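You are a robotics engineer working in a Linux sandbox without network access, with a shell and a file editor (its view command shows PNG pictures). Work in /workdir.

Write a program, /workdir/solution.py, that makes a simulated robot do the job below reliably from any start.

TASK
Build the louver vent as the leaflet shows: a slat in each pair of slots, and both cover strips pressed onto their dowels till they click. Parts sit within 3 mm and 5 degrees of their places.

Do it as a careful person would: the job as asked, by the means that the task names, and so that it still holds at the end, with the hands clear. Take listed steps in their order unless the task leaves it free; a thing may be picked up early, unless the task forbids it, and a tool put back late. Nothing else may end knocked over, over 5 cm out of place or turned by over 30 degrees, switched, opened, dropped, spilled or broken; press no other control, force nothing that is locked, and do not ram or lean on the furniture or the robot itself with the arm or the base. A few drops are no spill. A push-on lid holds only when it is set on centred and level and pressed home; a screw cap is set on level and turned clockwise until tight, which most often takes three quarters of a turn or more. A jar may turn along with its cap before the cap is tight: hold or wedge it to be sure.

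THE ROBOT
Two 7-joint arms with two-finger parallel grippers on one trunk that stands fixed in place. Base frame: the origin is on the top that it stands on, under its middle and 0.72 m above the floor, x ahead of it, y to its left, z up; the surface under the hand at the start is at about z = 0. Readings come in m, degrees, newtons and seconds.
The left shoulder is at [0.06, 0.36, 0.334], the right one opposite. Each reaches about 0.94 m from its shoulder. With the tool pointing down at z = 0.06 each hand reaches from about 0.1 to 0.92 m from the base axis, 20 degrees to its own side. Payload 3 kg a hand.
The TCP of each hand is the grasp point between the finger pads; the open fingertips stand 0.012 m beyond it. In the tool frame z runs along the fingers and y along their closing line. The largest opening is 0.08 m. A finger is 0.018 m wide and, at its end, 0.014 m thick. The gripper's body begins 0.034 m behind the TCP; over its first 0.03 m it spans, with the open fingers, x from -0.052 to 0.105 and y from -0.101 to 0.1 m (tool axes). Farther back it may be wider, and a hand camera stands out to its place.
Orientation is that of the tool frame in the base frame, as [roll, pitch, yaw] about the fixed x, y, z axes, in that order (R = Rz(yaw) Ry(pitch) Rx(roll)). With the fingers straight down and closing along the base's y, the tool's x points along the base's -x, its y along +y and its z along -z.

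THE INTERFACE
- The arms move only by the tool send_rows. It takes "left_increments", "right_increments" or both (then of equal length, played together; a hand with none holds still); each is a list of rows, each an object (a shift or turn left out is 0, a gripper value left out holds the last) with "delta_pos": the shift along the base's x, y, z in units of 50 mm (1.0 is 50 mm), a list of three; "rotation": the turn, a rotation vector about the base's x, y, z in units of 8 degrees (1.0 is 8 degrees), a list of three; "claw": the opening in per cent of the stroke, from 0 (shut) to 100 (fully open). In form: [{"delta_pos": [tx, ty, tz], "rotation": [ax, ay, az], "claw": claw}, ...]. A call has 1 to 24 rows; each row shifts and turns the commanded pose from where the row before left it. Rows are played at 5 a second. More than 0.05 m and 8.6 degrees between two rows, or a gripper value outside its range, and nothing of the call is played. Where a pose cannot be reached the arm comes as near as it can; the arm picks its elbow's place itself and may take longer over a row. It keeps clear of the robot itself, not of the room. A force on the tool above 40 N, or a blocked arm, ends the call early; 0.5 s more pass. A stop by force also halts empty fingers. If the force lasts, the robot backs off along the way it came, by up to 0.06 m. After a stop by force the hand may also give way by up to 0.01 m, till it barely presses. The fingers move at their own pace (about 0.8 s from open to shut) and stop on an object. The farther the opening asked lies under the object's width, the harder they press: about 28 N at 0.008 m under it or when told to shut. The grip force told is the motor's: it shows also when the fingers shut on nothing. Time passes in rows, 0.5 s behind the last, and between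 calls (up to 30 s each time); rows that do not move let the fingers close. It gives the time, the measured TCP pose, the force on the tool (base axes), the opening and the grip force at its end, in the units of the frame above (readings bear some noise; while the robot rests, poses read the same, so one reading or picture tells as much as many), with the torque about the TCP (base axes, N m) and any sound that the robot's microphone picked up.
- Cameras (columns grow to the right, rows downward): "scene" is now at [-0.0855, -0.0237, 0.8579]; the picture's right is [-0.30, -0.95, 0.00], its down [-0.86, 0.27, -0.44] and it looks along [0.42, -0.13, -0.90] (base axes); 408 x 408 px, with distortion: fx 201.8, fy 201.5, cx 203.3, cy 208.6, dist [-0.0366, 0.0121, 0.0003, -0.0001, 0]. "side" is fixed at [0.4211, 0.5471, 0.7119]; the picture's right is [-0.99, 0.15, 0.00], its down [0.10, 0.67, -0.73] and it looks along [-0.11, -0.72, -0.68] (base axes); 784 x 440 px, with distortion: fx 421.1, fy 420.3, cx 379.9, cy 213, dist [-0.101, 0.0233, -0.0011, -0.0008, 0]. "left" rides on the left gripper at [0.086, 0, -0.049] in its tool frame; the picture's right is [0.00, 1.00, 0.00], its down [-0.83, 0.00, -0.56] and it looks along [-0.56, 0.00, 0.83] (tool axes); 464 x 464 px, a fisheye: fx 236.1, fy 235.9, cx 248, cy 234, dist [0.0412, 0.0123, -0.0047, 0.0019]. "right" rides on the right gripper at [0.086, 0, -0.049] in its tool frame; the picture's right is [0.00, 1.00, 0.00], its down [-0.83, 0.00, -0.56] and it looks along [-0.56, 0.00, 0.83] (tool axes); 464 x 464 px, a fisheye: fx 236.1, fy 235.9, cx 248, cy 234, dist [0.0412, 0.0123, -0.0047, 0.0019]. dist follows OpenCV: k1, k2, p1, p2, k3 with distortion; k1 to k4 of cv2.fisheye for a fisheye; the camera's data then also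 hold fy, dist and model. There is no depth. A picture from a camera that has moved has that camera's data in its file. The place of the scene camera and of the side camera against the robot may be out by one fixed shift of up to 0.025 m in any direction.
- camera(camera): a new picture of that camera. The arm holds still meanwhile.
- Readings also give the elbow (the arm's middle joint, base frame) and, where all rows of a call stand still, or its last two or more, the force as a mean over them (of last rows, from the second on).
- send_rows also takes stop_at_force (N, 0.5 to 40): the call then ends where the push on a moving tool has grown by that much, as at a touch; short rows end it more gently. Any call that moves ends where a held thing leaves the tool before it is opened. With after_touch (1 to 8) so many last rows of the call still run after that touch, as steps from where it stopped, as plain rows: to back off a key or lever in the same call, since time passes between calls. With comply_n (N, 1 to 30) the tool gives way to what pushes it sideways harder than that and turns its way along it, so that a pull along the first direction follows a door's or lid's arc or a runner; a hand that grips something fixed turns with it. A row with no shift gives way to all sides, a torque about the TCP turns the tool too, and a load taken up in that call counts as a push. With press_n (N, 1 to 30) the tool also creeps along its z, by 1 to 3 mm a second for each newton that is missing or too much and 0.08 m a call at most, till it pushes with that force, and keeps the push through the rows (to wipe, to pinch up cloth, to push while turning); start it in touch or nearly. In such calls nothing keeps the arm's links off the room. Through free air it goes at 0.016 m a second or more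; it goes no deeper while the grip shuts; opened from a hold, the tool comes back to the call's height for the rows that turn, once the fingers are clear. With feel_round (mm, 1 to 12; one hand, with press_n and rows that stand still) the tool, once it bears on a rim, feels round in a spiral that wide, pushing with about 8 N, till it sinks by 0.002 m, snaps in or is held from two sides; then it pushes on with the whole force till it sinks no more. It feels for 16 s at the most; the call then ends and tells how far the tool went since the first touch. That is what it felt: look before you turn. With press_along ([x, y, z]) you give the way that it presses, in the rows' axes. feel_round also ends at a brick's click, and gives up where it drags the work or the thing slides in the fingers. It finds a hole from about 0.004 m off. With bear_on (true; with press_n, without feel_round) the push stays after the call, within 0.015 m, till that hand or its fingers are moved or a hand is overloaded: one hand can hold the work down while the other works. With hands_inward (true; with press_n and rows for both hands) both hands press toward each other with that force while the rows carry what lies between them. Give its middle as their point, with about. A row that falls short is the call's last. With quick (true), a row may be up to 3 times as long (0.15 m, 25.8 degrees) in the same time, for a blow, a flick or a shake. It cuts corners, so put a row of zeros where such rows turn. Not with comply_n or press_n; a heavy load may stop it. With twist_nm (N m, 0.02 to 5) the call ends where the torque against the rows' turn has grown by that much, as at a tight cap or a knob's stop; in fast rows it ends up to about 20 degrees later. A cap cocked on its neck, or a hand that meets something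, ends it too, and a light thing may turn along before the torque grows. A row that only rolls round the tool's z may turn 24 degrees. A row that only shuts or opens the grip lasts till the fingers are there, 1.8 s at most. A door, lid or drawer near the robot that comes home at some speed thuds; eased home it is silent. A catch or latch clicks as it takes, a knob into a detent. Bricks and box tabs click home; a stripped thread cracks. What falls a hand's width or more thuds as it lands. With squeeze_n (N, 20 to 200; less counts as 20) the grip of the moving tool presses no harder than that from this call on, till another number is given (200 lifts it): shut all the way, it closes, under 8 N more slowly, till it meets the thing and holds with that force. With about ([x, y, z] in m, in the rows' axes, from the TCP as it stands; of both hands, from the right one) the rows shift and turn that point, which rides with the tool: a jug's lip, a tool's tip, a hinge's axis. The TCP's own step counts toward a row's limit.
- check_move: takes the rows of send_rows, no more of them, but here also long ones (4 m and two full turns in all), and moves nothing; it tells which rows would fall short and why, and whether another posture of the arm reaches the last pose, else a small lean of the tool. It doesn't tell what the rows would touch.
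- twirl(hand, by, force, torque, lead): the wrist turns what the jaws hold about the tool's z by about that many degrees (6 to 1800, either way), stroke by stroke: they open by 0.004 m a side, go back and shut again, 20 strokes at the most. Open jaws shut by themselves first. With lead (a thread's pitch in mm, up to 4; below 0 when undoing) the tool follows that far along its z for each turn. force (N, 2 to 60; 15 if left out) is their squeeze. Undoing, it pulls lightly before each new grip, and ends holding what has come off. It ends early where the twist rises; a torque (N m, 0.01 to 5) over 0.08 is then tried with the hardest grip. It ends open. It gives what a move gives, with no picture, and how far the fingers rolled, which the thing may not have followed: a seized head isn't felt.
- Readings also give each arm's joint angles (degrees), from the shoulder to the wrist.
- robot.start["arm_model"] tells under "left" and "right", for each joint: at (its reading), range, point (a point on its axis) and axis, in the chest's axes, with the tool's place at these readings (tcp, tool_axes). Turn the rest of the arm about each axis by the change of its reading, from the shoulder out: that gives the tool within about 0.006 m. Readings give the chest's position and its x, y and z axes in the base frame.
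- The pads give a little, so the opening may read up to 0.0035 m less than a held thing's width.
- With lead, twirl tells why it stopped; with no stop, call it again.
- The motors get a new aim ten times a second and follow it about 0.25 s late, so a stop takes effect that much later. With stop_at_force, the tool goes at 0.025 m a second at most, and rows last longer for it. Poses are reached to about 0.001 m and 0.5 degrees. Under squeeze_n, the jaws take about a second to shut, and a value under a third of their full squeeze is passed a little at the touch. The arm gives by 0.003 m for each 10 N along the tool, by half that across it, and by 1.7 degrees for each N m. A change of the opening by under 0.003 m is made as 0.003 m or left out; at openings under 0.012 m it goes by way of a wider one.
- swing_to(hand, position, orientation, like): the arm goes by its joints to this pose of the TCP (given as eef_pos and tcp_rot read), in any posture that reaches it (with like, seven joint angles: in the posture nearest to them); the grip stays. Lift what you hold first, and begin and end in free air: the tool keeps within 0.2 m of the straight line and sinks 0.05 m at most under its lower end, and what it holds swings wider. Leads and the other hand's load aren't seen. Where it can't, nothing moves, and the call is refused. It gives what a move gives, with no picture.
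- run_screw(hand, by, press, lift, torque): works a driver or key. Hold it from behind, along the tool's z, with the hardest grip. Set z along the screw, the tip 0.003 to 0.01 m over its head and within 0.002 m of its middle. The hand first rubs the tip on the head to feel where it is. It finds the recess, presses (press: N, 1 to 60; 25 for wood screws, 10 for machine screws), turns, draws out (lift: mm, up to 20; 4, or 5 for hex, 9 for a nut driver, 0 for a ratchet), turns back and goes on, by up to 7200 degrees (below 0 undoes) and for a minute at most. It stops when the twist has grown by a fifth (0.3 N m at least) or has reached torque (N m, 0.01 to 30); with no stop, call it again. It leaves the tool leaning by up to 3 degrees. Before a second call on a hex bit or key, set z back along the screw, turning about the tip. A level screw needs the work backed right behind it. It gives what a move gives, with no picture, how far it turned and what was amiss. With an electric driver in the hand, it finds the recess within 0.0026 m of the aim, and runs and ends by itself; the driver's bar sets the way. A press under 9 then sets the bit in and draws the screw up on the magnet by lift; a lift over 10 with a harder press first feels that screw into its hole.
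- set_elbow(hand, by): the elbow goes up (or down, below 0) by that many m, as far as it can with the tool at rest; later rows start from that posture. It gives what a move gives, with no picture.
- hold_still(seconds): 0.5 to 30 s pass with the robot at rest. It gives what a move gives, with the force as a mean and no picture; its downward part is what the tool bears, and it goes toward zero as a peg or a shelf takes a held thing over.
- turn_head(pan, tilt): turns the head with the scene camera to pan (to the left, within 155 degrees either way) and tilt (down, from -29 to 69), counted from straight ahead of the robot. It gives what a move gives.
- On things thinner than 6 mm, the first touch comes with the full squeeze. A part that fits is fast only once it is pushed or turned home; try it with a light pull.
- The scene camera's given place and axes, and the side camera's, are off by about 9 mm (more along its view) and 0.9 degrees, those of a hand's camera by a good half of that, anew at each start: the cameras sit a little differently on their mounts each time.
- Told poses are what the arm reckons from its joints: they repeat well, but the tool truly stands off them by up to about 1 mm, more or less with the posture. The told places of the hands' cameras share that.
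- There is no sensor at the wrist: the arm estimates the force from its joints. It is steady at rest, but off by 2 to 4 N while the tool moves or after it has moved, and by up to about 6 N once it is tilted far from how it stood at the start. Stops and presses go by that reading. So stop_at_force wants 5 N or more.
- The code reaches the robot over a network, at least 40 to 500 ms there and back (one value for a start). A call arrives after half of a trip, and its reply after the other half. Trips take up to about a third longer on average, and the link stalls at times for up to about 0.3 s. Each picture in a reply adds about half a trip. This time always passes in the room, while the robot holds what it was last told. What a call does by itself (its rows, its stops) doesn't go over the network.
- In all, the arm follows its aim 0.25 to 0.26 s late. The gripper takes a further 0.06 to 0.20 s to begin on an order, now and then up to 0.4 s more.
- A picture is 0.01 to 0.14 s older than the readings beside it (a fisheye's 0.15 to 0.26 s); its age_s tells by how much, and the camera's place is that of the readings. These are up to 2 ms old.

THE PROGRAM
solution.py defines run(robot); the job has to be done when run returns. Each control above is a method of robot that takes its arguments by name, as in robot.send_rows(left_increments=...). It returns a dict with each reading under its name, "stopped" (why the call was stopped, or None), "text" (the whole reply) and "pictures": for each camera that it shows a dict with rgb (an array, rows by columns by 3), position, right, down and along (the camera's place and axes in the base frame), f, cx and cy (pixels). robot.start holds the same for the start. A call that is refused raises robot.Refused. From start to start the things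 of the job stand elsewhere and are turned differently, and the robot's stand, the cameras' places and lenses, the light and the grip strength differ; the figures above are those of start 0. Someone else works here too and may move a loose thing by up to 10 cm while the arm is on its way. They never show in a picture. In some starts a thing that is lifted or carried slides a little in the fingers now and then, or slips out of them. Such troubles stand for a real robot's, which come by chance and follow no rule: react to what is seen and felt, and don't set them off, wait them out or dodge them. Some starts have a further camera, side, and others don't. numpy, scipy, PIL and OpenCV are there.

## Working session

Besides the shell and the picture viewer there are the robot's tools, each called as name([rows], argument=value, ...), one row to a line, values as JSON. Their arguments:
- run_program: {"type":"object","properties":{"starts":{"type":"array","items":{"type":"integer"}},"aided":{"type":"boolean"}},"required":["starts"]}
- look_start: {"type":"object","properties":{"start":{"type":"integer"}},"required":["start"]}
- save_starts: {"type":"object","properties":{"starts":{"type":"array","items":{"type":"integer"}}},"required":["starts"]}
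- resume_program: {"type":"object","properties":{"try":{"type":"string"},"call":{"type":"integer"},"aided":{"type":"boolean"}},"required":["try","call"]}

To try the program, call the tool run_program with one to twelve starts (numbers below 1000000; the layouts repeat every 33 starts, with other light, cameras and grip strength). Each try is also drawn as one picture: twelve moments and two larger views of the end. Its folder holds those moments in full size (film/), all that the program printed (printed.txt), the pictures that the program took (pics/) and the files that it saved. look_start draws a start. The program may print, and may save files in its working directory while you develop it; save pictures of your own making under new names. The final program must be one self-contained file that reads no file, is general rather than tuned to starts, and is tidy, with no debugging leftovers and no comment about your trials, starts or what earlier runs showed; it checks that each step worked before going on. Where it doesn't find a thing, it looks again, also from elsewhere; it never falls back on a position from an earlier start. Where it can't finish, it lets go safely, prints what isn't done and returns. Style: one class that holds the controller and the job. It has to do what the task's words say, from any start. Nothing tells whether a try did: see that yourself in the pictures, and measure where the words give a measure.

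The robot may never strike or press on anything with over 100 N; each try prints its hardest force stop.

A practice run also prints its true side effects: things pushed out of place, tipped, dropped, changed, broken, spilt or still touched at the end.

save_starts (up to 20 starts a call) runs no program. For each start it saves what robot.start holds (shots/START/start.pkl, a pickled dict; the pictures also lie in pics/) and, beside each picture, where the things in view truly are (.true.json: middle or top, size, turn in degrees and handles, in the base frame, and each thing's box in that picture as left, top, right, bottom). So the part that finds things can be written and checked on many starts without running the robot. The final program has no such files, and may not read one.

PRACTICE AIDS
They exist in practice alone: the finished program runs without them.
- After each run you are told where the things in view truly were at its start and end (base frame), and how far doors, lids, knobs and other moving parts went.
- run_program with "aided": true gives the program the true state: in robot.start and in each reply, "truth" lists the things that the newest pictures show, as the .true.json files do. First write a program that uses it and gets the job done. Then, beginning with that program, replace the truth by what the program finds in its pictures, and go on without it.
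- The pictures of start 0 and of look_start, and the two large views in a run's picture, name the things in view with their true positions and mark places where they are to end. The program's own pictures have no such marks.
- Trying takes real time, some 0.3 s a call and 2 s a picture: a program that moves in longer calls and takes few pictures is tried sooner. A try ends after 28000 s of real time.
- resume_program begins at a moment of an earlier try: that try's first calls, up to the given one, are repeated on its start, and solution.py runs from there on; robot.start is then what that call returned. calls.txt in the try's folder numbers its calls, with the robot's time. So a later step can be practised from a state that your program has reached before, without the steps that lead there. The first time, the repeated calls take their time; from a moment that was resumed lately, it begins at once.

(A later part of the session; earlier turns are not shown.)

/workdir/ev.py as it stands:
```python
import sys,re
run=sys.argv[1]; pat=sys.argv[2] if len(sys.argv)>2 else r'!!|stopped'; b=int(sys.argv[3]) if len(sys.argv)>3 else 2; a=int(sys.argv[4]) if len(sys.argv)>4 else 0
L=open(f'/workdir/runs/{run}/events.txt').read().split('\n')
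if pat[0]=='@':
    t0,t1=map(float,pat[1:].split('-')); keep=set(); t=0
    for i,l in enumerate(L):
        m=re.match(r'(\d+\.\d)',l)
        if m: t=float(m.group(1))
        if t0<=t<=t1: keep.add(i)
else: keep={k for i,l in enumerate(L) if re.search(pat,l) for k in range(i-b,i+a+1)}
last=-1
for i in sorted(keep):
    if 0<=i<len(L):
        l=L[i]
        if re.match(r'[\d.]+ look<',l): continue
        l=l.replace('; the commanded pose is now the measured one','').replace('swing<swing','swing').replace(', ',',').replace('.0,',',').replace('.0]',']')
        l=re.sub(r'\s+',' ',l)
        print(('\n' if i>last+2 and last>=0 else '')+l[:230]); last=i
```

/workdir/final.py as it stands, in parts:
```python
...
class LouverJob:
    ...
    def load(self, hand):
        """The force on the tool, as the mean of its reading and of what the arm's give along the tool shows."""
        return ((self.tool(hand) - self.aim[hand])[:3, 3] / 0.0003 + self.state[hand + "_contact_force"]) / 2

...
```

View /workdir/runs/062_start205/film.png

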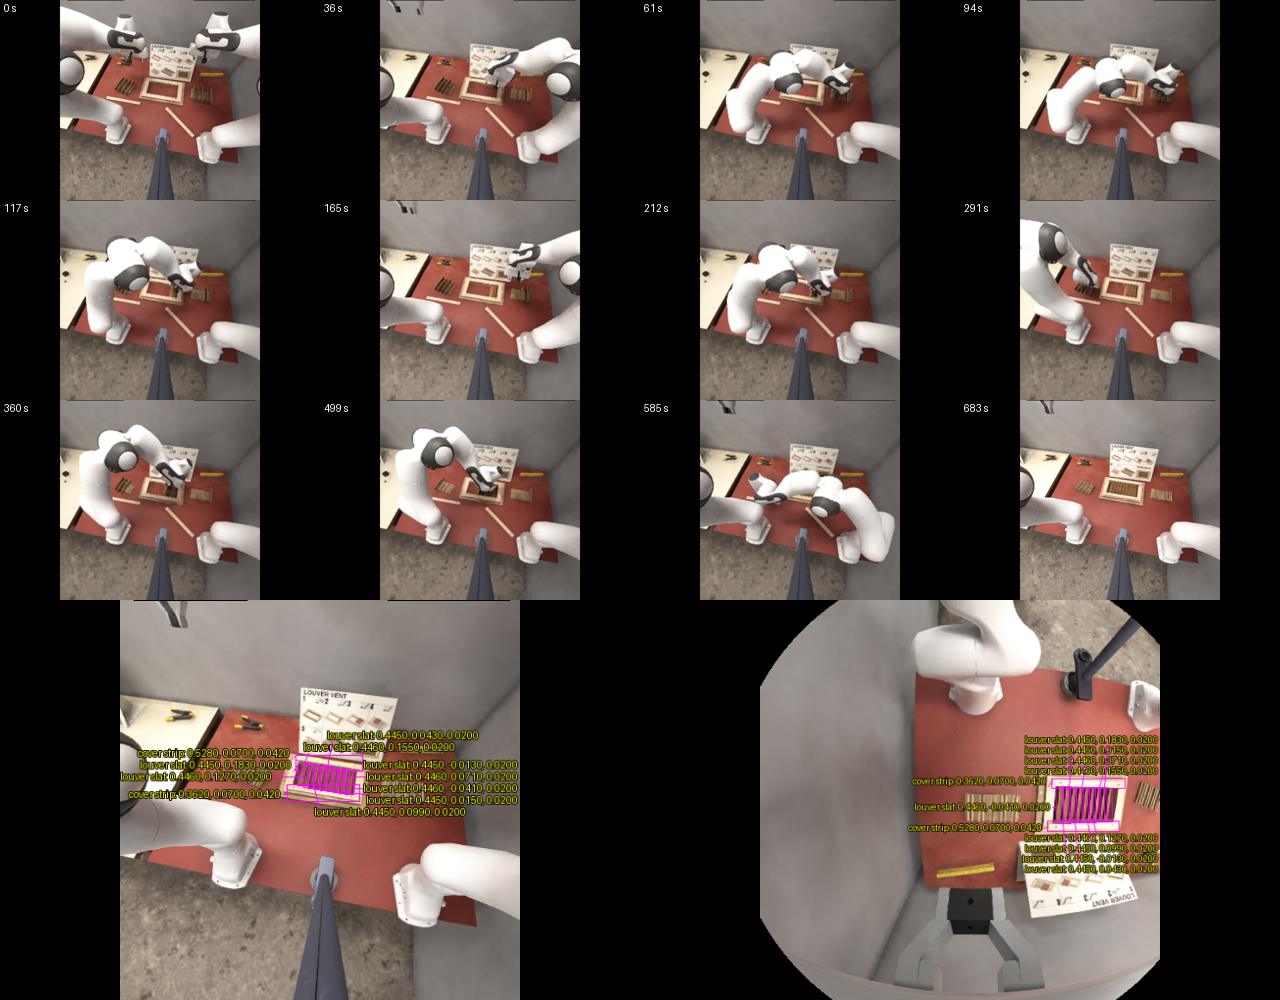

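```bash
cd /workdir && cat > q86.py <<'E'
import sys,glob,json,os
for r in sys.argv[1:]:
    fs=sorted(glob.glob(f'runs/{r}/pics/*.json'),key=lambda f:int(os.path.basename(f).split('_')[0]))
    fs=[f for f in fs if 'true' not in f]; out=[]
    for f in fs[14:]:
        d=json.load(open(f)); p=d['position']; out.append(f"{os.path.basename(f).split('_')[0]}{os.path.basename(f).split('_')[1][0]}:{p[0]*100:.0f},{p[1]*100:.0f},{p[2]*100:.0f}")
    print(r,' '.join(out))
E
python3 q86.py 062_start196 062_start201 062_start202 062_start203 062_start204 062_start205
```

```text
062_start196 044r:44,-28,29 051l:32,38,29 058l:60,-23,13 076l:53,-10,13 086l:53,-7,17 092l:60,-27,14 110l:53,-7,13 123l:53,-4,17 130r:43,-30,14 148r:36,-4,13 160r:36,-1,17 166r:23,35,14 183r:36,-1,13 195r:36,2,17 200r:23,38,14 214r:36,2,13 222r:36,5,17 228r:42,-34,14 244r:36,4,13 256r:36,8,17 262r:42,-38,14 275r:36,7,13 286r:36,10,17 295l:27,47,16 308l:40,10,15 320l:40,13,19 326l:27,43,16 339l:40,12,15 350l:40,16,19 358r:17,2,12 370r:48,-7,12 373r:48,-7,11 396r:26,-19,14 411r:41,-8,14
062_start201 044r:44,-27,29 051l:36,40,30 057l:37,-21,14 072l:36,-10,13 085l:36,-7,17 091l:37,-25,14 109l:36,-7,13 122l:36,-4,17 128l:37,-29,14 142l:36,-4,13 154l:36,-1,17 161r:27,38,14 175r:36,-1,13 187r:36,2,17 193r:39,-33,14 209r:37,1,14 232r:44,-33,29 237r:44,-22,23 241r:35,-33,23 245r:44,-44,23 252r:39,-33,14 265r:37,1,14 277r:37,4,17 284r:39,-37,14 300r:37,4,14 321r:44,-37,29 327r:44,-26,23 331r:35,-37,23 335r:44,-48,24 342r:39,-37,14 357r:37,4,14 368r:37,7,18 376l:32,49,15 388l:37,7,14 400l:38,10,18 406l:30,46,15 422l:37,10,14 434l:38,13,17 440l:29,42,14 455l:37,12,14 467l:38,16,17 474r:28,-5,12 489r:48,-7,12 512r:14,-1,12 527r:41,-6,12
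062_start202 045l:44,40,30 053r:31,-37,29 060l:27,-23,14 075l:36,-15,13 088l:36,-12,17 094l:25,-26,14 108l:36,-12,13 121l:36,-9,17 127l:24,-30,14 144l:36,-9,13 157l:36,-6,17 163l:22,-33,14 176l:36,-6,13 188l:36,-3,17 194l:57,34,14 208l:53,-3,13 220l:53,-0,17 225l:40,38,14 241l:36,-1,13 250l:36,2,17 256l:40,41,14 272l:36,2,13 282l:36,5,17 287l:40,45,14 300l:36,5,13 309l:36,8,17 318l:28,36,58 320r:28,-36,57 326l:45,39,30 333r:30,-37,29 339l:36,-44,14 352l:53,8,13 364l:53,11,17 369l:26,15,14 384l:48,15,14 408r:9,-3,14 420r:41,-9,13
062_start203 045r:41,-23,29 054l:45,38,30 062l:51,-19,14 081l:53,-10,13 091l:53,-7,17 097l:50,-23,14 114l:53,-7,13 124l:53,-4,17 130l:50,-27,14 147l:53,-4,13 159l:53,-1,17 165l:49,-31,14 182l:53,-1,13 192l:53,2,17 197l:48,-35,14 214l:53,2,13 226l:53,5,17 231l:39,36,15 248l:37,4,14 270l:44,33,30 275l:44,44,24 279l:35,33,24 284l:44,22,24 290l:39,36,15 303l:37,4,14 313l:37,7,17 319l:39,39,14 335l:36,7,13 347l:36,10,17 352l:42,47,14 365l:36,10,13 374l:36,13,17 380l:41,44,14 395l:36,13,13 407l:36,16,17 412l:27,4,14 427l:48,20,14 451r:14,1,15 466r:41,-3,15
062_start204 046r:42,-41,29 055l:45,32,30 063l:54,-37,15 082l:52,-20,14 096l:51,-17,18 103r:38,-33,14 121r:36,-17,13 130r:36,-14,17 136r:38,32,14 150r:36,-14,13 163r:36,-11,17 168r:40,35,14 182r:36,-11,13 194r:36,-9,17 200r:38,-37,14 216r:38,-9,14 228r:37,-6,17 236l:42,39,14 249l:36,-6,13 261l:36,-3,17 266l:43,42,14 282l:36,-3,13 294l:36,0,17 301r:36,-41,14 317r:38,-0,14 328r:37,3,17 335r:34,-45,14 347r:38,2,14 359r:38,6,17 367l:24,-2,12 380l:28,36,58 382r:28,-36,57 389l:23,7,14 400l:48,10,14 425r:12,-2,14 436r:41,-16,14
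062_start205 044r:44,-27,29 052l:41,41,30 060l:38,-22,14 074l:36,-10,13 088l:36,-7,17 093l:38,-26,14 108l:36,-7,13 117l:36,-4,17 123l:38,-29,14 137l:36,-4,13 156r:44,-30,29 162r:44,-19,23 166r:35,-30,23 170r:44,-41,23 178l:38,-30,14 195l:36,-4,13 205l:36,-1,17 212l:36,-1,17 219l:36,-1,17 224l:53,-33,15 240l:52,-2,14 252l:52,2,17 258l:33,40,14 274l:38,1,14 290l:40,37,30 296l:40,48,24 300l:31,37,24 304l:40,26,23 311l:33,39,15 327l:37,1,14 335l:37,4,18 341l:34,43,15 357l:37,4,14 369l:37,7,17 375l:34,47,14 391l:36,7,13 407l:42,45,30 412l:42,56,24 416l:33,45,24 420l:42,34,24 427l:34,48,14 439l:36,7,13 451l:36,10,17 456l:35,51,14 472l:36,10,13 480l:36,13,17 486r:39,-38,14 502r:37,12,14 513r:37,15,17 520r:27,27,12 534r:48,-7,12 558l:25,-2,14 570l:41,20,14
```

```bash
cd /workdir && cat > q87.py <<'E'
import cv2,glob,numpy as np,sys
items=[(196,370),(196,373),(201,209),(201,232),(201,300),(201,321),(202,309),(202,333),(202,339),(203,248),(203,270),(204,367),(204,389),(205,137),(205,156),(205,205),(205,219),(205,274),(205,391),(205,407)]
ims=[]
for s,k in items:
    f=glob.glob(f'runs/062_start{s}/pics/{k:03d}_*.png')[0]; im=cv2.resize(cv2.imread(f),(330,330),interpolation=cv2.INTER_AREA)
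    cv2.putText(im,f'{s}:{k}',(5,20),0,0.6,(0,255,0),2); ims.append(im)
cv2.imwrite('v/a.png',np.vstack([np.hstack(ims[i:i+5]) for i in range(0,20,5)]))
E
python3 q87.py
```

```text
(no output)
```

View /workdir/v/a.png

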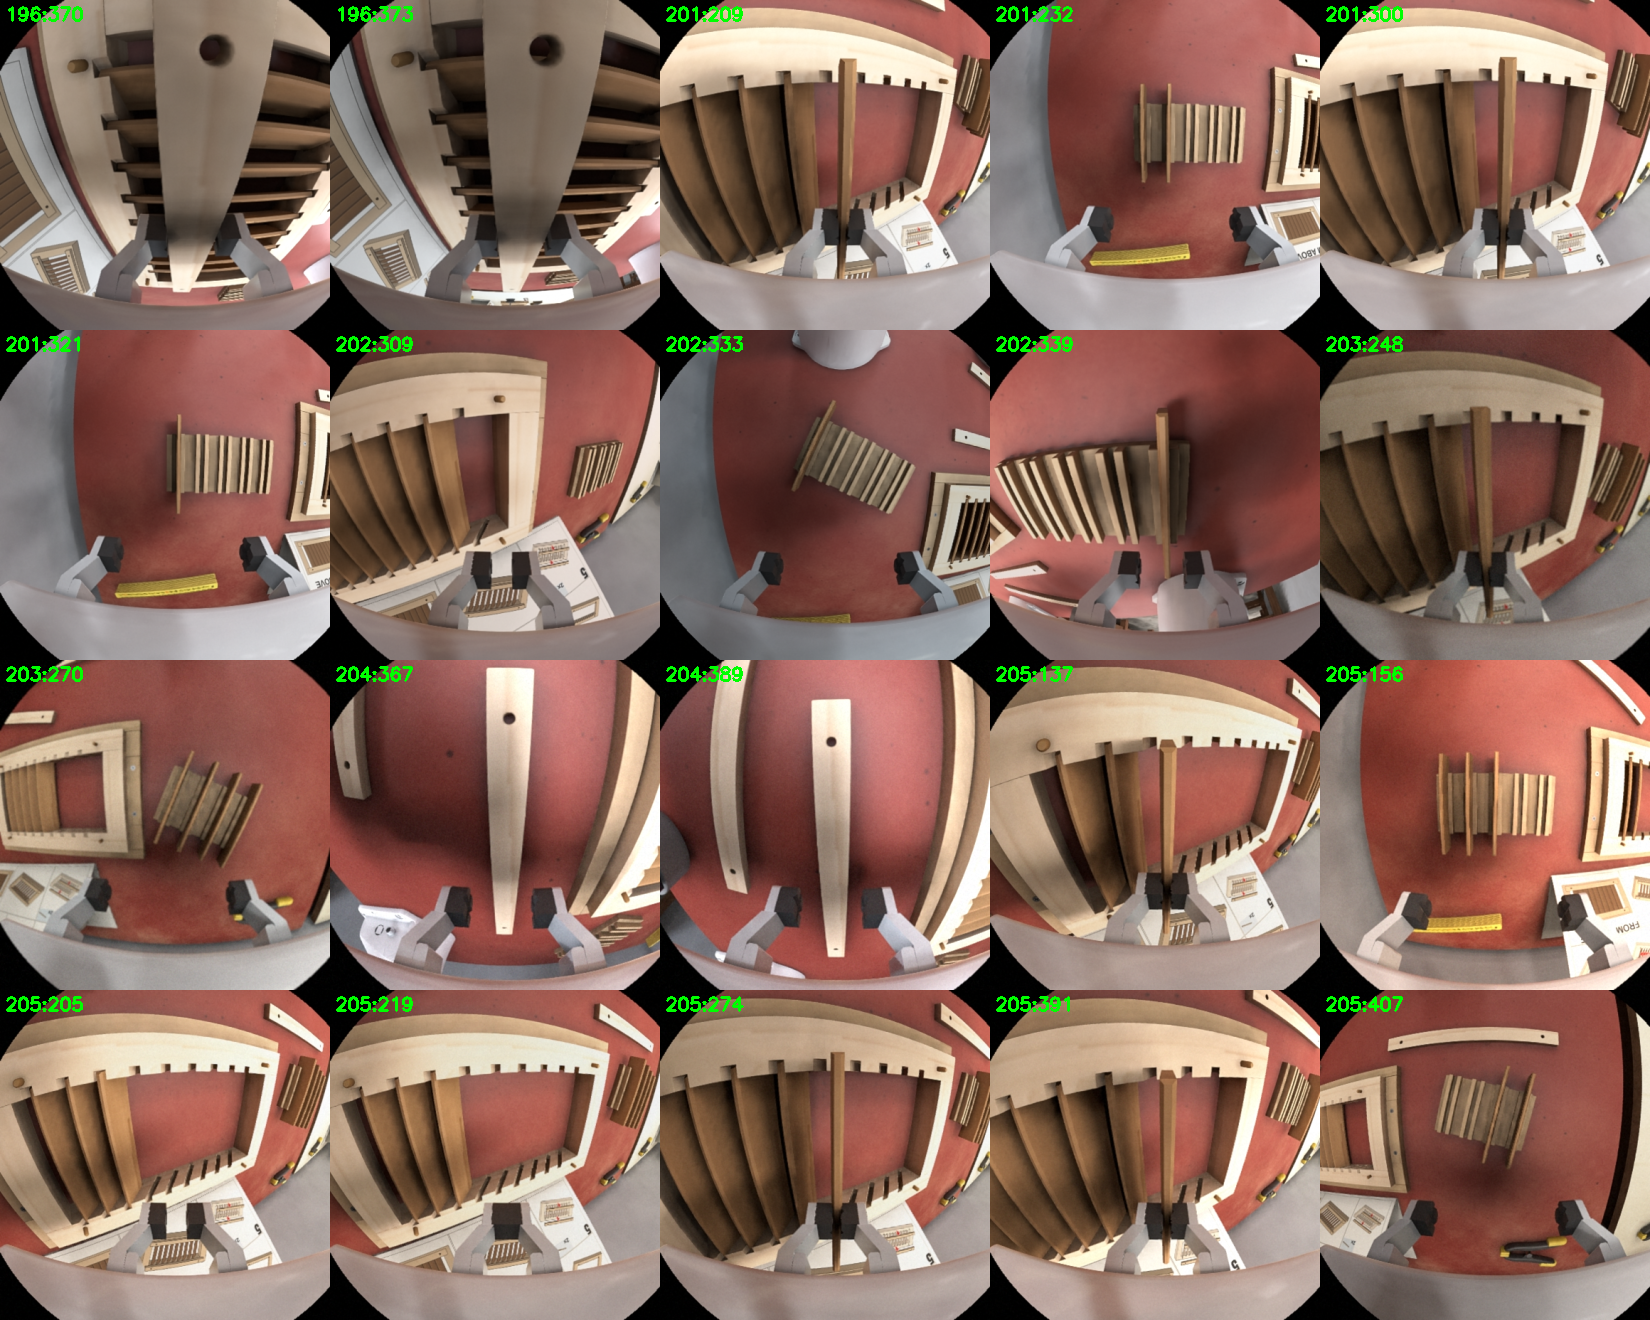

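```bash
cd /workdir && cat > q88.py <<'E'
import re,glob,numpy as np
allv=[]
for r in sorted(glob.glob('runs/04[7]_start*')+glob.glob('runs/05[4579]_start*')+glob.glob('runs/06[01]_start*')):
    try: ev=open(r+'/events.txt').read().split('\n')
    except: continue
    for i,l in enumerate(ev):
        if l.strip().startswith('load') and i+2<len(ev) and 'enter_slots' in ev[i+1] and ev[i+2].strip().startswith('load'):
            a,b=float(l.split()[1]),float(ev[i+2].split()[1]); m=ev[i+1].split()
            back=ev[max(0,i-25):i]
            if any('forced miss' in x for x in back): continue
            pos=re.findall(r'\[[^\]]*\]',ev[i+1])
            nxt=' '.join(ev[i+3:i+12]); pushed='grip<slat_is_home' in nxt
            allv.append((a-b,r[5:],m[2],pos[0],pos[1],pos[3],pushed))
v=np.array([x[0] for x in allv]); print(len(v),np.histogram(v,bins=[-5,-1,0,1,2,3,4,4.7,5.5,7,10,30])[0])
for x in allv:
    if x[0]>4.0: print('%.1f'%x[0],*x[1:])
print('pushed',sum(x[6] for x in allv),np.round([x[0] for x in allv if x[6]],1))
E
python3 q88.py
```

```text
425 [ 13  83 149 104  46  18   5   2   1   1   3]
4.9 054_start165 r [465.3, -73.8, 65.5] [152.3, -17.6, -170.9] [3, 27, 24, 131, 35, 38, -9] False
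4.5 054_start166 l [445.2, -70.9, 60.8] [150.2, -0.1, -180.0] [60, 41, -8, 99, -14, 65, 62] False
4.9 054_start171 l [445.6, -31.1, 61.8] [150.2, 0.1, -179.8] [37, 38, 15, 106, -30, 65, 71] False
4.6 055_start115 r [460.6, -25.9, 65.1] [151.2, -12.8, -173.0] [30, 26, 5, 129, 55, 36, -18] False
10.2 055_start115 l [425.8, 5.7, 64.2] [-155.1, -17.1, -7.5] [50, 26, 1, 127, -47, 43, -94] False
6.1 055_start119 l [442.9, 12.2, 62.2] [-150.0, -0.2, 0.0] [57, 32, -9, 116, -18, 57, -119] False
4.0 055_start122 l [466.6, -38.6, 66.9] [151.1, -15.1, -171.8] [46, 43, 0, 93, -5, 76, 53] False
4.2 057_start184 r [455.9, 50.3, 65.1] [148.8, -5.9, -176.5] [19, 31, 26, 126, 56, 18, -15] False
13.8 059_start115 l [430.2, 1.0, 68.9] [-151.4, -16.4, -8.6] [50, 27, 1, 124, -45, 48, -97] False
9.1 060_start122 r [445.7, -70.2, 67.1] [148.1, 0.0, 179.9] [10, 22, 26, 139, 81, 17, -45] False
10.7 061_start184 r [465.5, -112.2, 64.3] [154.0, -16.5, -172.5] [22, 22, 3, 133, 46, 42, -19] False
4.1 061_start184 r [443.5, -4.0, 62.4] [149.0, -0.1, -179.9] [9, 29, 35, 134, 73, 8, -34] False
pushed 8 [2.  0.9 0.8 0.8 1.5 1.9 0.5 0.4]
```

```bash
cd /workdir && for r in 054_start168 054_start172 054_start167; do python3 ev.py $r '!! insert_slat x' 7 0 | cut -c1-150; done; sed -n 205,234p runs/062_start201/calls.txt | tr '\n' ';'
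```

```text
138.2 move<sweep<<genexpr> l [445.6,-138.4,105.9] [150,-0.1,-179.8] F=[-2.2,-0.4,1.8] o=0.0051 q=[63,46,-7,83,-11,78,61] 
139.9 move<sweep<<genexpr> l [445.6,-44.9,105.7] [150.1,-0.1,-179.8] F=[-0.7,-1.3,0.6] o=0.0051 q=[60,33,-9,105,-14,66,60] 
141.1 move<bring<insert_slat l [445.4,-45,85.8] [150,-0.1,-179.8] F=[-1.4,-2,1.5] o=0.0051 q=[60,36,-9,105,-14,65,60] 
142.1 look#16 present left
 fit n=112 met=0.85 [-0.3 0.5 5.4] [-0. -0.2 0.3]
 fit n=112 met=0.85 [0. 0. 0.2] [-0. 0. -0.]
!! insert_slat x

 fit n=112 met=0.36 [0. 0.1 2.5] [-0. -0.2 0. ]
 fit n=112 met=0.41 [-0. 0.2 3.1] [-0. -0.1 0.3]
305.0 move<present<insert_slat l [444.5,-25.5,93] [148,-0.1,-179.7] F=[-1.4,-0.3,0.6] o=0.0047 q=[60,34,-10,107,-15,66,60] 
306.0 look#30 present left
 fit n=112 met=0.75 [-0. 0. 0.] [-0. 0.1 -0. ]
 fit n=112 met=0.76 [-0. -0. 0.1] [0. 0.1 0. ]
!! insert_slat x

458.1 move<sweep<<genexpr> r [445.1,281.5,104.8] [150.1,-0.2,179.9] F=[1.3,0.7,-1.4] o=0.0051 q=[39,47,22,97,9,14,43] 
461.1 move<sweep<<genexpr> r [445.5,11.7,105.1] [149.9,0.1,-179.8] F=[0.5,0.9,-1.6] o=0.0051 q=[-14,32,53,141,15,2,16] 
462.2 move<bring<insert_slat r [445.6,11.5,85.2] [149.9,0.1,-179.8] F=[0.5,0.2,-1.4] o=0.0051 q=[-11,34,50,140,14,0,15] 
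463.3 look#43 present right
 fit n=112 met=0.97 [0.2 0.1 4.6] [ 0. 0.1 -0.2]
 fit n=112 met=0.93 [-0.1 0. 0.4] [-0. 0.2 -0. ]
!! insert_slat x
252.3 move<sweep<<genexpr> l [457.5,281.3,105.1] [150.9,-4.9,-177.8] F=[1.8,3.1,0.5] o=0.0054 q=[11,10,8,144,-37,48,50] 
254.9 move<sweep<<genexpr> l [454.5,39.6,105] [151,-5.4,-177.7] F=[3,2,1.8] o=0.0052 q=[27,28,18,116,-26,66,63] 
255.8 move<bring<insert_slat l [454.9,40.5,86.3] [151,-5.3,-177.7] F=[4.4,1.5,1.2] o=0.0052 q=[27,30,17,115,-27,64,64] 
256.7 look#25 present left
 fit n=112 met=0.85 [-0.2 -0.2 4.5] [ 0.3 -0.7 0.2]
 fit n=112 met=0.88 [ 0.1 -0. 0.6] [ 0.1 -0.1 -0. ]
!! insert_slat x

346.7 move<sweep<<genexpr> l [457.5,281,105.1] [150.9,-4.9,-178.1] F=[0.1,2.1,0.7] o=0.0052 q=[10,10,9,144,-37,48,50] 
349.2 move<sweep<<genexpr> l [454.5,39.6,104.9] [150.9,-5.4,-177.9] F=[1.1,1.2,1.6] o=0.0052 q=[26,28,19,116,-27,67,63] 
350.2 move<bring<insert_slat l [454.8,39.7,86] [150.9,-5.4,-177.9] F=[1.6,0.8,2.7] o=0.0052 q=[26,30,18,115,-28,65,64] 
351.1 look#35 present left
 fit n=112 met=0.84 [ 0.2 -0.2 4.6] [ 0.3 -0.8 0.2]
 fit n=112 met=0.90 [ 0.1 -0. 0.6] [ 0.1 -0.1 -0. ]
!! insert_slat x
 fit n=112 met=1.00 [ 0.1 -0.1 6. ] [-0. -1. 0.2]
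 fit n=112 met=1.00 [ 0.1 -0. 0.7] [-0. -0.2 -0. ]
332.8 move<present<insert_slat r [454.7,18,93.2] [149,-5.9,-176.1] F=[0.7,0.1,-0.4] o=0.0051 q=[16,24,25,131,56,22,-16] 
333.6 look#35 present right
 fit n=112 met=1.00 [ 0.1 -0. -0. ] [-0. -0.3 -0. ]
 fit n=112 met=1.00 [ 0. 0. -0.] [-0. -0.1 -0. ]
!! insert_slat x
205 253.7 s send_rows;206 255.7 s swing_to;207 257.2 s send_rows;208 257.3 s camera;209 258.8 s swing_to;210 260.0 s send_rows;211 260.8 s send_rows;212 260.8 s camera;213 268.6 s send_rows;214 269.8 s send_rows;215 271.2 s swing_to;216 272.4 s send_rows;217 273.2 s send_rows;218 273.3 s camera;219 274.2 s send_rows;220 275.6 s send_rows;221 276.8 s send_rows;222 278.4 s send_rows;223 279.4 s send_rows;224 281.0 s send_rows;225 282.2 s send_rows;226 284.3 s send_rows;227 286.1 s send_rows;228 286.9 s send_rows;229 287.7 s send_rows;230 287.8 s camera;231 289.0 s send_rows;232 290.2 s send_rows;233 291.4 s send_rows;234 292.6 s send_rows;
```

run_program(starts=[206,207,208,209,210,211,212,213,214,215,216])

```text
start 206: the program ran to its end; ended at 598 s after 384 calls; force stops 0; side effects: none; picture: runs/063_start206/film.png
truly, at the start (base frame, m): louver slat middle [0.518, 0.323, 0.031], turned -127.0 degrees; louver slat middle [0.494, 0.291, 0.031], turned -127.0 degrees; louver slat middle [0.47, 0.259, 0.031], turned -127.0 degrees; louver slat middle [0.446, 0.227, 0.031], turned -127.0 degrees; louver slat middle [0.36, -0.351, 0.031], turned -111.0 degrees; louver slat middle [0.346, -0.388, 0.031], turned -111.0 degrees; louver slat middle [0.331, -0.425, 0.031], turned -111.0 degrees; louver slat middle [0.317, -0.462, 0.031], turned -111.0 degrees; louver slat middle [0.302, -0.5, 0.031], turned -111.0 degrees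; cover strip middle [0.148, -0.006, 0.006], turned -107.0 degrees; cover strip middle [0.261, -0.099, 0.006], turned -89.0 degrees; leaflet middle [0.697, -0.085, 0.133], turned -87.0 degrees; louver frame middle [0.445, -0.08, 0.023], turned -90.0 degrees; slat stand middle [0.331, -0.425, 0.012], turned -21.0 degrees; slat stand middle [0.482, 0.275, 0.012], turned -37.0 degrees
truly, at the end (base frame, m): louver slat middle [0.446, -0.051, 0.02], turned -90.0 degrees; louver slat middle [0.446, -0.079, 0.02], turned -90.0 degrees; louver slat middle [0.446, -0.107, 0.02], turned -90.0 degrees; louver slat middle [0.446, -0.135, 0.02], turned -90.0 degrees; louver slat middle [0.445, -0.191, 0.02], turned -90.0 degrees; louver slat middle [0.445, -0.163, 0.02], turned -90.0 degrees; louver slat middle [0.446, -0.023, 0.02], turned -90.0 degrees; louver slat middle [0.445, 0.005, 0.02], turned -90.0 degrees; louver slat middle [0.445, 0.033, 0.02], turned -90.0 degrees; cover strip middle [0.363, -0.079, 0.042], turned -90.0 degrees; cover strip middle [0.529, -0.079, 0.042], turned -90.0 degrees

start 207: the program ran to its end; ended at 583 s after 422 calls; force stops 0; side effects: none; picture: runs/063_start207/film.png
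truly, at the start (base frame, m): louver slat middle [0.335, 0.276, 0.031], turned -103.0 degrees; louver slat middle [0.326, 0.237, 0.031], turned -103.0 degrees; louver slat middle [0.318, 0.198, 0.031], turned -103.0 degrees; louver slat middle [0.309, 0.159, 0.031], turned -103.0 degrees; louver slat middle [0.344, -0.431, 0.031], turned -75.0 degrees; louver slat middle [0.354, -0.47, 0.031], turned -75.0 degrees; louver slat middle [0.364, -0.508, 0.031], turned -75.0 degrees; louver slat middle [0.374, -0.547, 0.031], turned -75.0 degrees; louver slat middle [0.385, -0.586, 0.031], turned -75.0 degrees; cover strip middle [0.113, -0.142, 0.006], turned 96.0 degrees; cover strip middle [0.265, -0.198, 0.006], turned -95.0 degrees; leaflet middle [0.714, -0.11, 0.133], turned -91.0 degrees; louver frame middle [0.445, -0.13, 0.023], turned -90.0 degrees; slat stand middle [0.364, -0.508, 0.012], turned 15.0 degrees
truly, at the end (base frame, m): louver slat middle [0.445, -0.157, 0.02], turned -90.0 degrees; louver slat middle [0.445, -0.185, 0.02], turned -90.0 degrees; louver slat middle [0.445, -0.213, 0.02], turned -90.0 degrees; louver slat middle [0.446, -0.241, 0.02], turned -90.0 degrees; louver slat middle [0.445, -0.017, 0.02], turned -90.0 degrees; louver slat middle [0.446, -0.045, 0.02], turned -90.0 degrees; louver slat middle [0.445, -0.073, 0.02], turned -90.0 degrees; louver slat middle [0.445, -0.101, 0.02], turned -90.0 degrees; louver slat middle [0.446, -0.129, 0.02], turned -90.0 degrees; cover strip middle [0.363, -0.129, 0.042], turned 90.0 degrees; cover strip middle [0.529, -0.129, 0.042], turned -90.0 degrees

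start 208: the program ran to its end; ended at 565 s after 374 calls; force stops 0; side effects: none; picture: runs/063_start208/film.png
truly, at the start (base frame, m): louver slat middle [0.446, 0.251, 0.031], turned -74.0 degrees; louver slat middle [0.456, 0.213, 0.031], turned -74.0 degrees; louver slat middle [0.467, 0.174, 0.031], turned -74.0 degrees; louver slat middle [0.478, 0.136, 0.031], turned -74.0 degrees; louver slat middle [0.505, -0.435, 0.031], turned -115.0 degrees; louver slat middle [0.489, -0.471, 0.031], turned -115.0 degrees; louver slat middle [0.472, -0.508, 0.031], turned -115.0 degrees; louver slat middle [0.455, -0.544, 0.031], turned -115.0 degrees; louver slat middle [0.438, -0.58, 0.031], turned -115.0 degrees; cover strip middle [0.112, -0.136, 0.006], turned -77.0 degrees; cover strip middle [0.223, -0.091, 0.006], turned -86.0 degrees; leaflet middle [0.651, -0.129, 0.133], turned -94.0 degrees; slat stand middle [0.472, -0.508, 0.012], turned -25.0 degrees; louver frame middle [0.395, -0.13, 0.023], turned -90.0 degrees; slat stand middle [0.462, 0.194, 0.012], turned 16.0 degrees; folding rule middle [0.68, -0.6, 0.017], turned -80.0 degrees
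truly, at the end (base frame, m): louver slat middle [0.395, -0.101, 0.02], turned -90.0 degrees; louver slat middle [0.394, -0.129, 0.02], turned -90.0 degrees; louver slat middle [0.394, -0.157, 0.02], turned -90.0 degrees; louver slat middle [0.394, -0.185, 0.02], turned -90.0 degrees; louver slat middle [0.395, -0.241, 0.02], turned -90.0 degrees; louver slat middle [0.394, -0.213, 0.02], turned -90.0 degrees; louver slat middle [0.395, -0.073, 0.02], turned -90.0 degrees; louver slat middle [0.394, -0.045, 0.02], turned -90.0 degrees; louver slat middle [0.394, -0.017, 0.02], turned -90.0 degrees; cover strip middle [0.311, -0.129, 0.042], turned -90.0 degrees; cover strip middle [0.477, -0.129, 0.042], turned -90.0 degrees

start 209: the program ran to its end; ended at 596 s after 380 calls; force stops 0; side effects: none; picture: runs/063_start209/film.png
truly, at the start (base frame, m): louver slat middle [0.441, 0.414, 0.031], turned -86.0 degrees; louver slat middle [0.444, 0.375, 0.031], turned -86.0 degrees; louver slat middle [0.447, 0.335, 0.031], turned -86.0 degrees; louver slat middle [0.449, 0.295, 0.031], turned -86.0 degrees; louver slat middle [0.347, -0.325, 0.031], turned -60.0 degrees; louver slat middle [0.367, -0.36, 0.031], turned -60.0 degrees; louver slat middle [0.387, -0.394, 0.031], turned -60.0 degrees; louver slat middle [0.407, -0.429, 0.031], turned -60.0 degrees; louver slat middle [0.428, -0.464, 0.031], turned -60.0 degrees; cover strip middle [0.257, 0.154, 0.006], turned -86.0 degrees; cover strip middle [0.131, -0.144, 0.006], turned 101.0 degrees; leaflet middle [0.689, 0.034, 0.133], turned -87.0 degrees; slat stand middle [0.387, -0.394, 0.012], turned 30.0 degrees; louver frame middle [0.445, -0.03, 0.023], turned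 -90.0 degrees; folding rule middle [0.73, -0.5, 0.017], turned -80.0 degrees; slat stand middle [0.445, 0.355, 0.012], turned 4.0 degrees
truly, at the end (base frame, m): louver slat middle [0.445, 0.055, 0.02], turned -90.0 degrees; louver slat middle [0.444, 0.027, 0.02], turned -90.0 degrees; louver slat middle [0.444, -0.057, 0.02], turned -90.0 degrees; louver slat middle [0.445, -0.085, 0.02], turned -90.0 degrees; louver slat middle [0.445, -0.141, 0.02], turned -90.0 degrees; louver slat middle [0.445, -0.113, 0.02], turned -90.0 degrees; louver slat middle [0.444, 0.083, 0.02], turned -90.0 degrees; louver slat middle [0.444, -0.001, 0.02], turned -90.0 degrees; louver slat middle [0.444, -0.029, 0.02], turned -90.0 degrees; cover strip middle [0.527, -0.029, 0.042], turned -90.0 degrees; cover strip middle [0.361, -0.029, 0.042], turned 90.0 degrees

start 210: the program ran to its end; ended at 514 s after 390 calls; force stops 0; side effects: none; picture: runs/063_start210/film.png
truly, at the start (base frame, m): louver slat middle [0.477, 0.421, 0.031], turned -57.0 degrees; louver slat middle [0.498, 0.387, 0.031], turned -57.0 degrees; louver slat middle [0.52, 0.353, 0.031], turned -57.0 degrees; louver slat middle [0.541, 0.32, 0.031], turned -57.0 degrees; louver slat middle [0.41, -0.261, 0.031], turned -57.0 degrees; louver slat middle [0.432, -0.294, 0.031], turned -57.0 degrees; louver slat middle [0.454, -0.328, 0.031], turned -57.0 degrees; louver slat middle [0.476, -0.361, 0.031], turned -57.0 degrees; louver slat middle [0.498, -0.394, 0.031], turned -57.0 degrees; cover strip middle [0.127, 0.045, 0.006], turned 72.0 degrees; cover strip middle [0.225, -0.001, 0.006], turned -90.0 degrees; leaflet middle [0.668, -0.014, 0.133], turned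 -89.0 degrees; slat stand middle [0.454, -0.328, 0.012], turned 33.0 degrees; folding rule middle [0.68, -0.45, 0.017], turned -80.0 degrees; slat stand middle [0.509, 0.37, 0.012], turned 33.0 degrees; louver frame middle [0.395, 0.02, 0.023], turned -90.0 degrees
truly, at the end (base frame, m): louver slat middle [0.395, 0.076, 0.02], turned -90.0 degrees; louver slat middle [0.395, 0.048, 0.02], turned -90.0 degrees; louver slat middle [0.395, 0.02, 0.02], turned -90.0 degrees; louver slat middle [0.395, -0.008, 0.02], turned -90.0 degrees; louver slat middle [0.395, -0.092, 0.02], turned -90.0 degrees; louver slat middle [0.395, -0.064, 0.02], turned -90.0 degrees; louver slat middle [0.395, -0.036, 0.02], turned -90.0 degrees; louver slat middle [0.395, 0.104, 0.02], turned -90.0 degrees; louver slat middle [0.394, 0.132, 0.02], turned -90.0 degrees; cover strip middle [0.312, 0.02, 0.042], turned 90.0 degrees; cover strip middle [0.478, 0.02, 0.042], turned -90.0 degrees

start 211: the program ran to its end; ended at 562 s after 375 calls; force stops 0; side effects: none; picture: runs/063_start211/film.png
truly, at the start (base frame, m): louver slat middle [0.446, 0.392, 0.031], turned -123.0 degrees; louver slat middle [0.425, 0.358, 0.031], turned -123.0 degrees; louver slat middle [0.403, 0.325, 0.031], turned -123.0 degrees; louver slat middle [0.381, 0.291, 0.031], turned -123.0 degrees; louver slat middle [0.365, -0.302, 0.031], turned -70.0 degrees; louver slat middle [0.379, -0.34, 0.031], turned -70.0 degrees; louver slat middle [0.392, -0.377, 0.031], turned -70.0 degrees; louver slat middle [0.405, -0.415, 0.031], turned -70.0 degrees; louver slat middle [0.419, -0.453, 0.031], turned -70.0 degrees; cover strip middle [0.102, 0.014, 0.006],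 turned 96.0 degrees; cover strip middle [0.232, 0.147, 0.006], turned -107.0 degrees; leaflet middle [0.693, 0.014, 0.133], turned -93.0 degrees; slat stand middle [0.392, -0.377, 0.012], turned 20.0 degrees; louver frame middle [0.445, -0.03, 0.023], turned -90.0 degrees; slat stand middle [0.414, 0.341, 0.012], turned -33.0 degrees; folding rule middle [0.73, -0.5, 0.017], turned -80.0 degrees
truly, at the end (base frame, m): louver slat middle [0.445, 0.054, 0.02], turned -90.0 degrees; louver slat middle [0.445, 0.082, 0.02], turned -90.0 degrees; louver slat middle [0.445, -0.002, 0.02], turned -90.0 degrees; louver slat middle [0.445, -0.03, 0.02], turned -90.0 degrees; louver slat middle [0.446, -0.142, 0.02], turned -90.0 degrees; louver slat middle [0.446, -0.114, 0.02], turned -90.0 degrees; louver slat middle [0.446, 0.026, 0.02], turned -90.0 degrees; louver slat middle [0.445, -0.058, 0.02], turned -90.0 degrees; louver slat middle [0.446, -0.086, 0.02], turned -90.0 degrees; cover strip middle [0.362, -0.03, 0.042], turned -90.0 degrees; cover strip middle [0.528, -0.03, 0.042], turned -90.0 degrees

start 212: the program ran to its end; ended at 794 s after 475 calls; force stops 0; side effects: none; picture: runs/063_start212/film.png
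truly, at the start (base frame, m): louver slat middle [0.32, 0.319, 0.031], turned -50.0 degrees; louver slat middle [0.346, 0.288, 0.031], turned -50.0 degrees; louver slat middle [0.371, 0.258, 0.031], turned -50.0 degrees; louver slat middle [0.397, 0.227, 0.031], turned -50.0 degrees; louver slat middle [0.404, -0.386, 0.031], turned -112.0 degrees; louver slat middle [0.389, -0.423, 0.031], turned -112.0 degrees; louver slat middle [0.374, -0.46, 0.031], turned -112.0 degrees; louver slat middle [0.359, -0.497, 0.031], turned -112.0 degrees; louver slat middle [0.344, -0.534, 0.031], turned -112.0 degrees; cover strip middle [0.13, -0.061, 0.006], turned 68.0 degrees; cover strip middle [0.264, -0.13, 0.006], turned -88.0 degrees; slat stand middle [0.374, -0.46, 0.012], turned -22.0 degrees; leaflet middle [0.71, -0.051, 0.133], turned -95.0 degrees; louver frame middle [0.445, -0.08, 0.023], turned -90.0 degrees; slat stand middle [0.359, 0.273, 0.012], turned 40.0 degrees
truly, at the end (base frame, m): louver slat middle [0.445, -0.079, 0.02], turned -90.0 degrees; louver slat middle [0.445, -0.107, 0.02], turned -90.0 degrees; louver slat middle [0.446, -0.135, 0.02], turned -90.0 degrees; louver slat middle [0.446, -0.163, 0.02], turned -90.0 degrees; louver slat middle [0.445, -0.191, 0.02], turned -90.0 degrees; louver slat middle [0.445, -0.051, 0.02], turned -90.0 degrees; louver slat middle [0.445, -0.023, 0.02], turned -90.0 degrees; louver slat middle [0.445, 0.005, 0.02], turned -90.0 degrees; louver slat middle [0.445, 0.033, 0.02], turned -90.0 degrees; cover strip middle [0.362, -0.079, 0.042], turned 90.0 degrees; cover strip middle [0.528, -0.079, 0.042], turned -90.0 degrees

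start 213: the program ran to its end; ended at 549 s after 400 calls; force stops 0; side effects: none; picture: runs/063_start213/film.png
truly, at the start (base frame, m): louver slat middle [0.33, 0.429, 0.031], turned -124.0 degrees; louver slat middle [0.308, 0.395, 0.031], turned -124.0 degrees; louver slat middle [0.286, 0.362, 0.031], turned -124.0 degrees; louver slat middle [0.264, 0.329, 0.031], turned -124.0 degrees; louver slat middle [0.419, -0.268, 0.031], turned -67.0 degrees; louver slat middle [0.435, -0.305, 0.031], turned -67.0 degrees; louver slat middle [0.451, -0.341, 0.031], turned -67.0 degrees; louver slat middle [0.466, -0.378, 0.031], turned -67.0 degrees; louver slat middle [0.482, -0.415, 0.031], turned -67.0 degrees; cover strip middle [0.126, 0.116, 0.006], turned 106.0 degrees; cover strip middle [0.221, 0.047, 0.006], turned -89.0 degrees; leaflet middle [0.635, 0.065, 0.133], turned -90.0 degrees; slat stand middle [0.451, -0.341, 0.012], turned 23.0 degrees; spring clamp middle [0.701, 0.486, 0.012], turned -98.0 degrees; folding rule middle [0.68, -0.45, 0.017], turned -80.0 degrees; louver frame middle [0.395, 0.02, 0.023], turned -90.0 degrees
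truly, at the end (base frame, m): louver slat middle [0.395, 0.133, 0.02], turned -90.0 degrees; louver slat middle [0.395, 0.105, 0.02], turned -90.0 degrees; louver slat middle [0.396, 0.077, 0.02], turned -90.0 degrees; louver slat middle [0.396, 0.049, 0.02], turned -90.0 degrees; louver slat middle [0.396, -0.091, 0.02], turned -90.0 degrees; louver slat middle [0.396, -0.063, 0.02], turned -90.0 degrees; louver slat middle [0.396, -0.035, 0.02], turned -90.0 degrees; louver slat middle [0.396, -0.007, 0.02], turned -90.0 degrees; louver slat middle [0.395, 0.021, 0.02], turned -90.0 degrees; cover strip middle [0.312, 0.021, 0.042], turned 90.0 degrees; cover strip middle [0.478, 0.021, 0.042], turned -90.0 degrees

start 214: the program ran to its end; ended at 554 s after 372 calls; force stops 0; side effects: none; picture: runs/063_start214/film.png
truly, at the start (base frame, m): louver slat middle [0.333, 0.329, 0.031], turned -90.0 degrees; louver slat middle [0.333, 0.289, 0.031], turned -90.0 degrees; louver slat middle [0.332, 0.249, 0.031], turned -90.0 degrees; louver slat middle [0.332, 0.209, 0.031], turned -90.0 degrees; louver slat middle [0.479, -0.369, 0.031], turned -64.0 degrees; louver slat middle [0.496, -0.405, 0.031], turned -64.0 degrees; louver slat middle [0.514, -0.441, 0.031], turned -64.0 degrees; louver slat middle [0.532, -0.477, 0.031], turned -64.0 degrees; louver slat middle [0.549, -0.513, 0.031], turned -64.0 degrees; cover strip middle [0.235, -0.216, 0.006], turned 81.0 degrees; cover strip middle [0.079, -0.085, 0.006], turned 87.0 degrees; slat stand middle [0.514, -0.441, 0.012], turned 26.0 degrees; leaflet middle [0.704, -0.074, 0.133], turned -93.0 degrees; louver frame middle [0.445, -0.08, 0.023], turned -90.0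 degrees; folding rule middle [0.73, -0.55, 0.017], turned -80.0 degrees; slat stand middle [0.332, 0.269, 0.012], turned 0.0 degrees
truly, at the end (base frame, m): louver slat middle [0.445, -0.023, 0.02], turned -90.0 degrees; louver slat middle [0.446, -0.051, 0.02], turned -90.0 degrees; louver slat middle [0.445, -0.079, 0.02], turned -90.0 degrees; louver slat middle [0.446, -0.107, 0.02], turned -90.0 degrees; louver slat middle [0.446, -0.135, 0.02], turned -90.0 degrees; louver slat middle [0.445, 0.033, 0.02], turned -90.0 degrees; louver slat middle [0.445, 0.005, 0.02], turned -90.0 degrees; louver slat middle [0.446, -0.163, 0.02], turned -90.0 degrees; louver slat middle [0.445, -0.191, 0.02], turned -90.0 degrees; cover strip middle [0.528, -0.08, 0.042], turned 90.0 degrees; cover strip middle [0.362, -0.08, 0.042], turned -90.0 degrees

start 215: the program ran to its end; ended at 586 s after 436 calls; force stops 0; side effects: none; picture: runs/063_start215/film.png
truly, at the start (base frame, m): louver slat middle [0.33, 0.398, 0.031], turned -80.0 degrees; louver slat middle [0.337, 0.359, 0.031], turned -80.0 degrees; louver slat middle [0.344, 0.319, 0.031], turned -80.0 degrees; louver slat middle [0.35, 0.28, 0.031], turned -80.0 degrees; louver slat middle [0.457, -0.328, 0.031], turned -90.0 degrees; louver slat middle [0.457, -0.368, 0.031], turned -90.0 degrees; louver slat middle [0.457, -0.408, 0.031], turned -90.0 degrees; louver slat middle [0.458, -0.448, 0.031], turned -90.0 degrees; louver slat middle [0.458, -0.488, 0.031], turned -90.0 degrees; cover strip middle [0.193, 0.165, 0.006], turned -89.0 degrees; cover strip middle [0.225, -0.179, 0.006], turned -89.0 degrees; slat stand middle [0.457, -0.408, 0.012], turned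 0.0 degrees; leaflet middle [0.703, -0.111, 0.133], turned -94.0 degrees; louver frame middle [0.445, -0.03, 0.023], turned -90.0 degrees; folding rule middle [0.73, -0.5, 0.017], turned -80.0 degrees
truly, at the end (base frame, m): louver slat middle [0.445, 0.083, 0.02], turned 90.0 degrees; louver slat middle [0.445, -0.029, 0.02], turned -90.0 degrees; louver slat middle [0.445, -0.057, 0.02], turned -90.0 degrees; louver slat middle [0.446, -0.085, 0.02], turned -90.0 degrees; louver slat middle [0.445, -0.141, 0.02], turned -90.0 degrees; louver slat middle [0.445, -0.113, 0.02], turned -90.0 degrees; louver slat middle [0.446, -0.001, 0.02], turned -90.0 degrees; louver slat middle [0.445, 0.027, 0.02], turned -90.0 degrees; louver slat middle [0.446, 0.055, 0.02], turned -90.0 degrees; cover strip middle [0.528, -0.029, 0.042], turned -90.0 degrees; cover strip middle [0.362, -0.029, 0.042], turned -90.0 degrees

start 216: the program ran to its end; ended at 544 s after 391 calls; force stops 0; side effects: none; picture: runs/063_start216/film.png
truly, at the start (base frame, m): louver slat middle [0.568, 0.331, 0.031], turned -105.0 degrees; louver slat middle [0.557, 0.292, 0.031], turned -105.0 degrees; louver slat middle [0.546, 0.254, 0.031], turned -105.0 degrees; louver slat middle [0.536, 0.215, 0.031], turned -105.0 degrees; louver slat middle [0.432, -0.343, 0.031], turned -122.0 degrees; louver slat middle [0.411, -0.377, 0.031], turned -122.0 degrees; louver slat middle [0.39, -0.411, 0.031], turned -122.0 degrees; louver slat middle [0.37, -0.445, 0.031], turned -122.0 degrees; louver slat middle [0.349, -0.479, 0.031], turned -122.0 degrees; cover strip middle [0.144, 0.034, 0.006], turned 113.0 degrees; cover strip middle [0.257, -0.104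, 0.006], turned -90.0 degrees; slat stand middle [0.39, -0.411, 0.012], turned -32.0 degrees; leaflet middle [0.7, -0.127, 0.133], turned -89.0 degrees; louver frame middle [0.445, -0.03, 0.023], turned -90.0 degrees; slat stand middle [0.552, 0.273, 0.012], turned -15.0 degrees; folding rule middle [0.73, -0.5, 0.017], turned -80.0 degrees
truly, at the end (base frame, m): louver slat middle [0.445, -0.03, 0.02], turned -90.0 degrees; louver slat middle [0.445, -0.058, 0.02], turned -90.0 degrees; louver slat middle [0.445, -0.114, 0.02], turned -90.0 degrees; louver slat middle [0.445, -0.142, 0.02], turned -90.0 degrees; louver slat middle [0.445, -0.086, 0.02], turned -90.0 degrees; louver slat middle [0.445, -0.002, 0.02], turned -90.0 degrees; louver slat middle [0.445, 0.026, 0.02], turned -90.0 degrees; louver slat middle [0.445, 0.054, 0.02], turned -90.0 degrees; louver slat middle [0.445, 0.082, 0.02], turned -90.0 degrees; cover strip middle [0.362, -0.03, 0.042], turned 90.0 degrees; cover strip middle [0.528, -0.03, 0.042], turned -90.0 degrees
```

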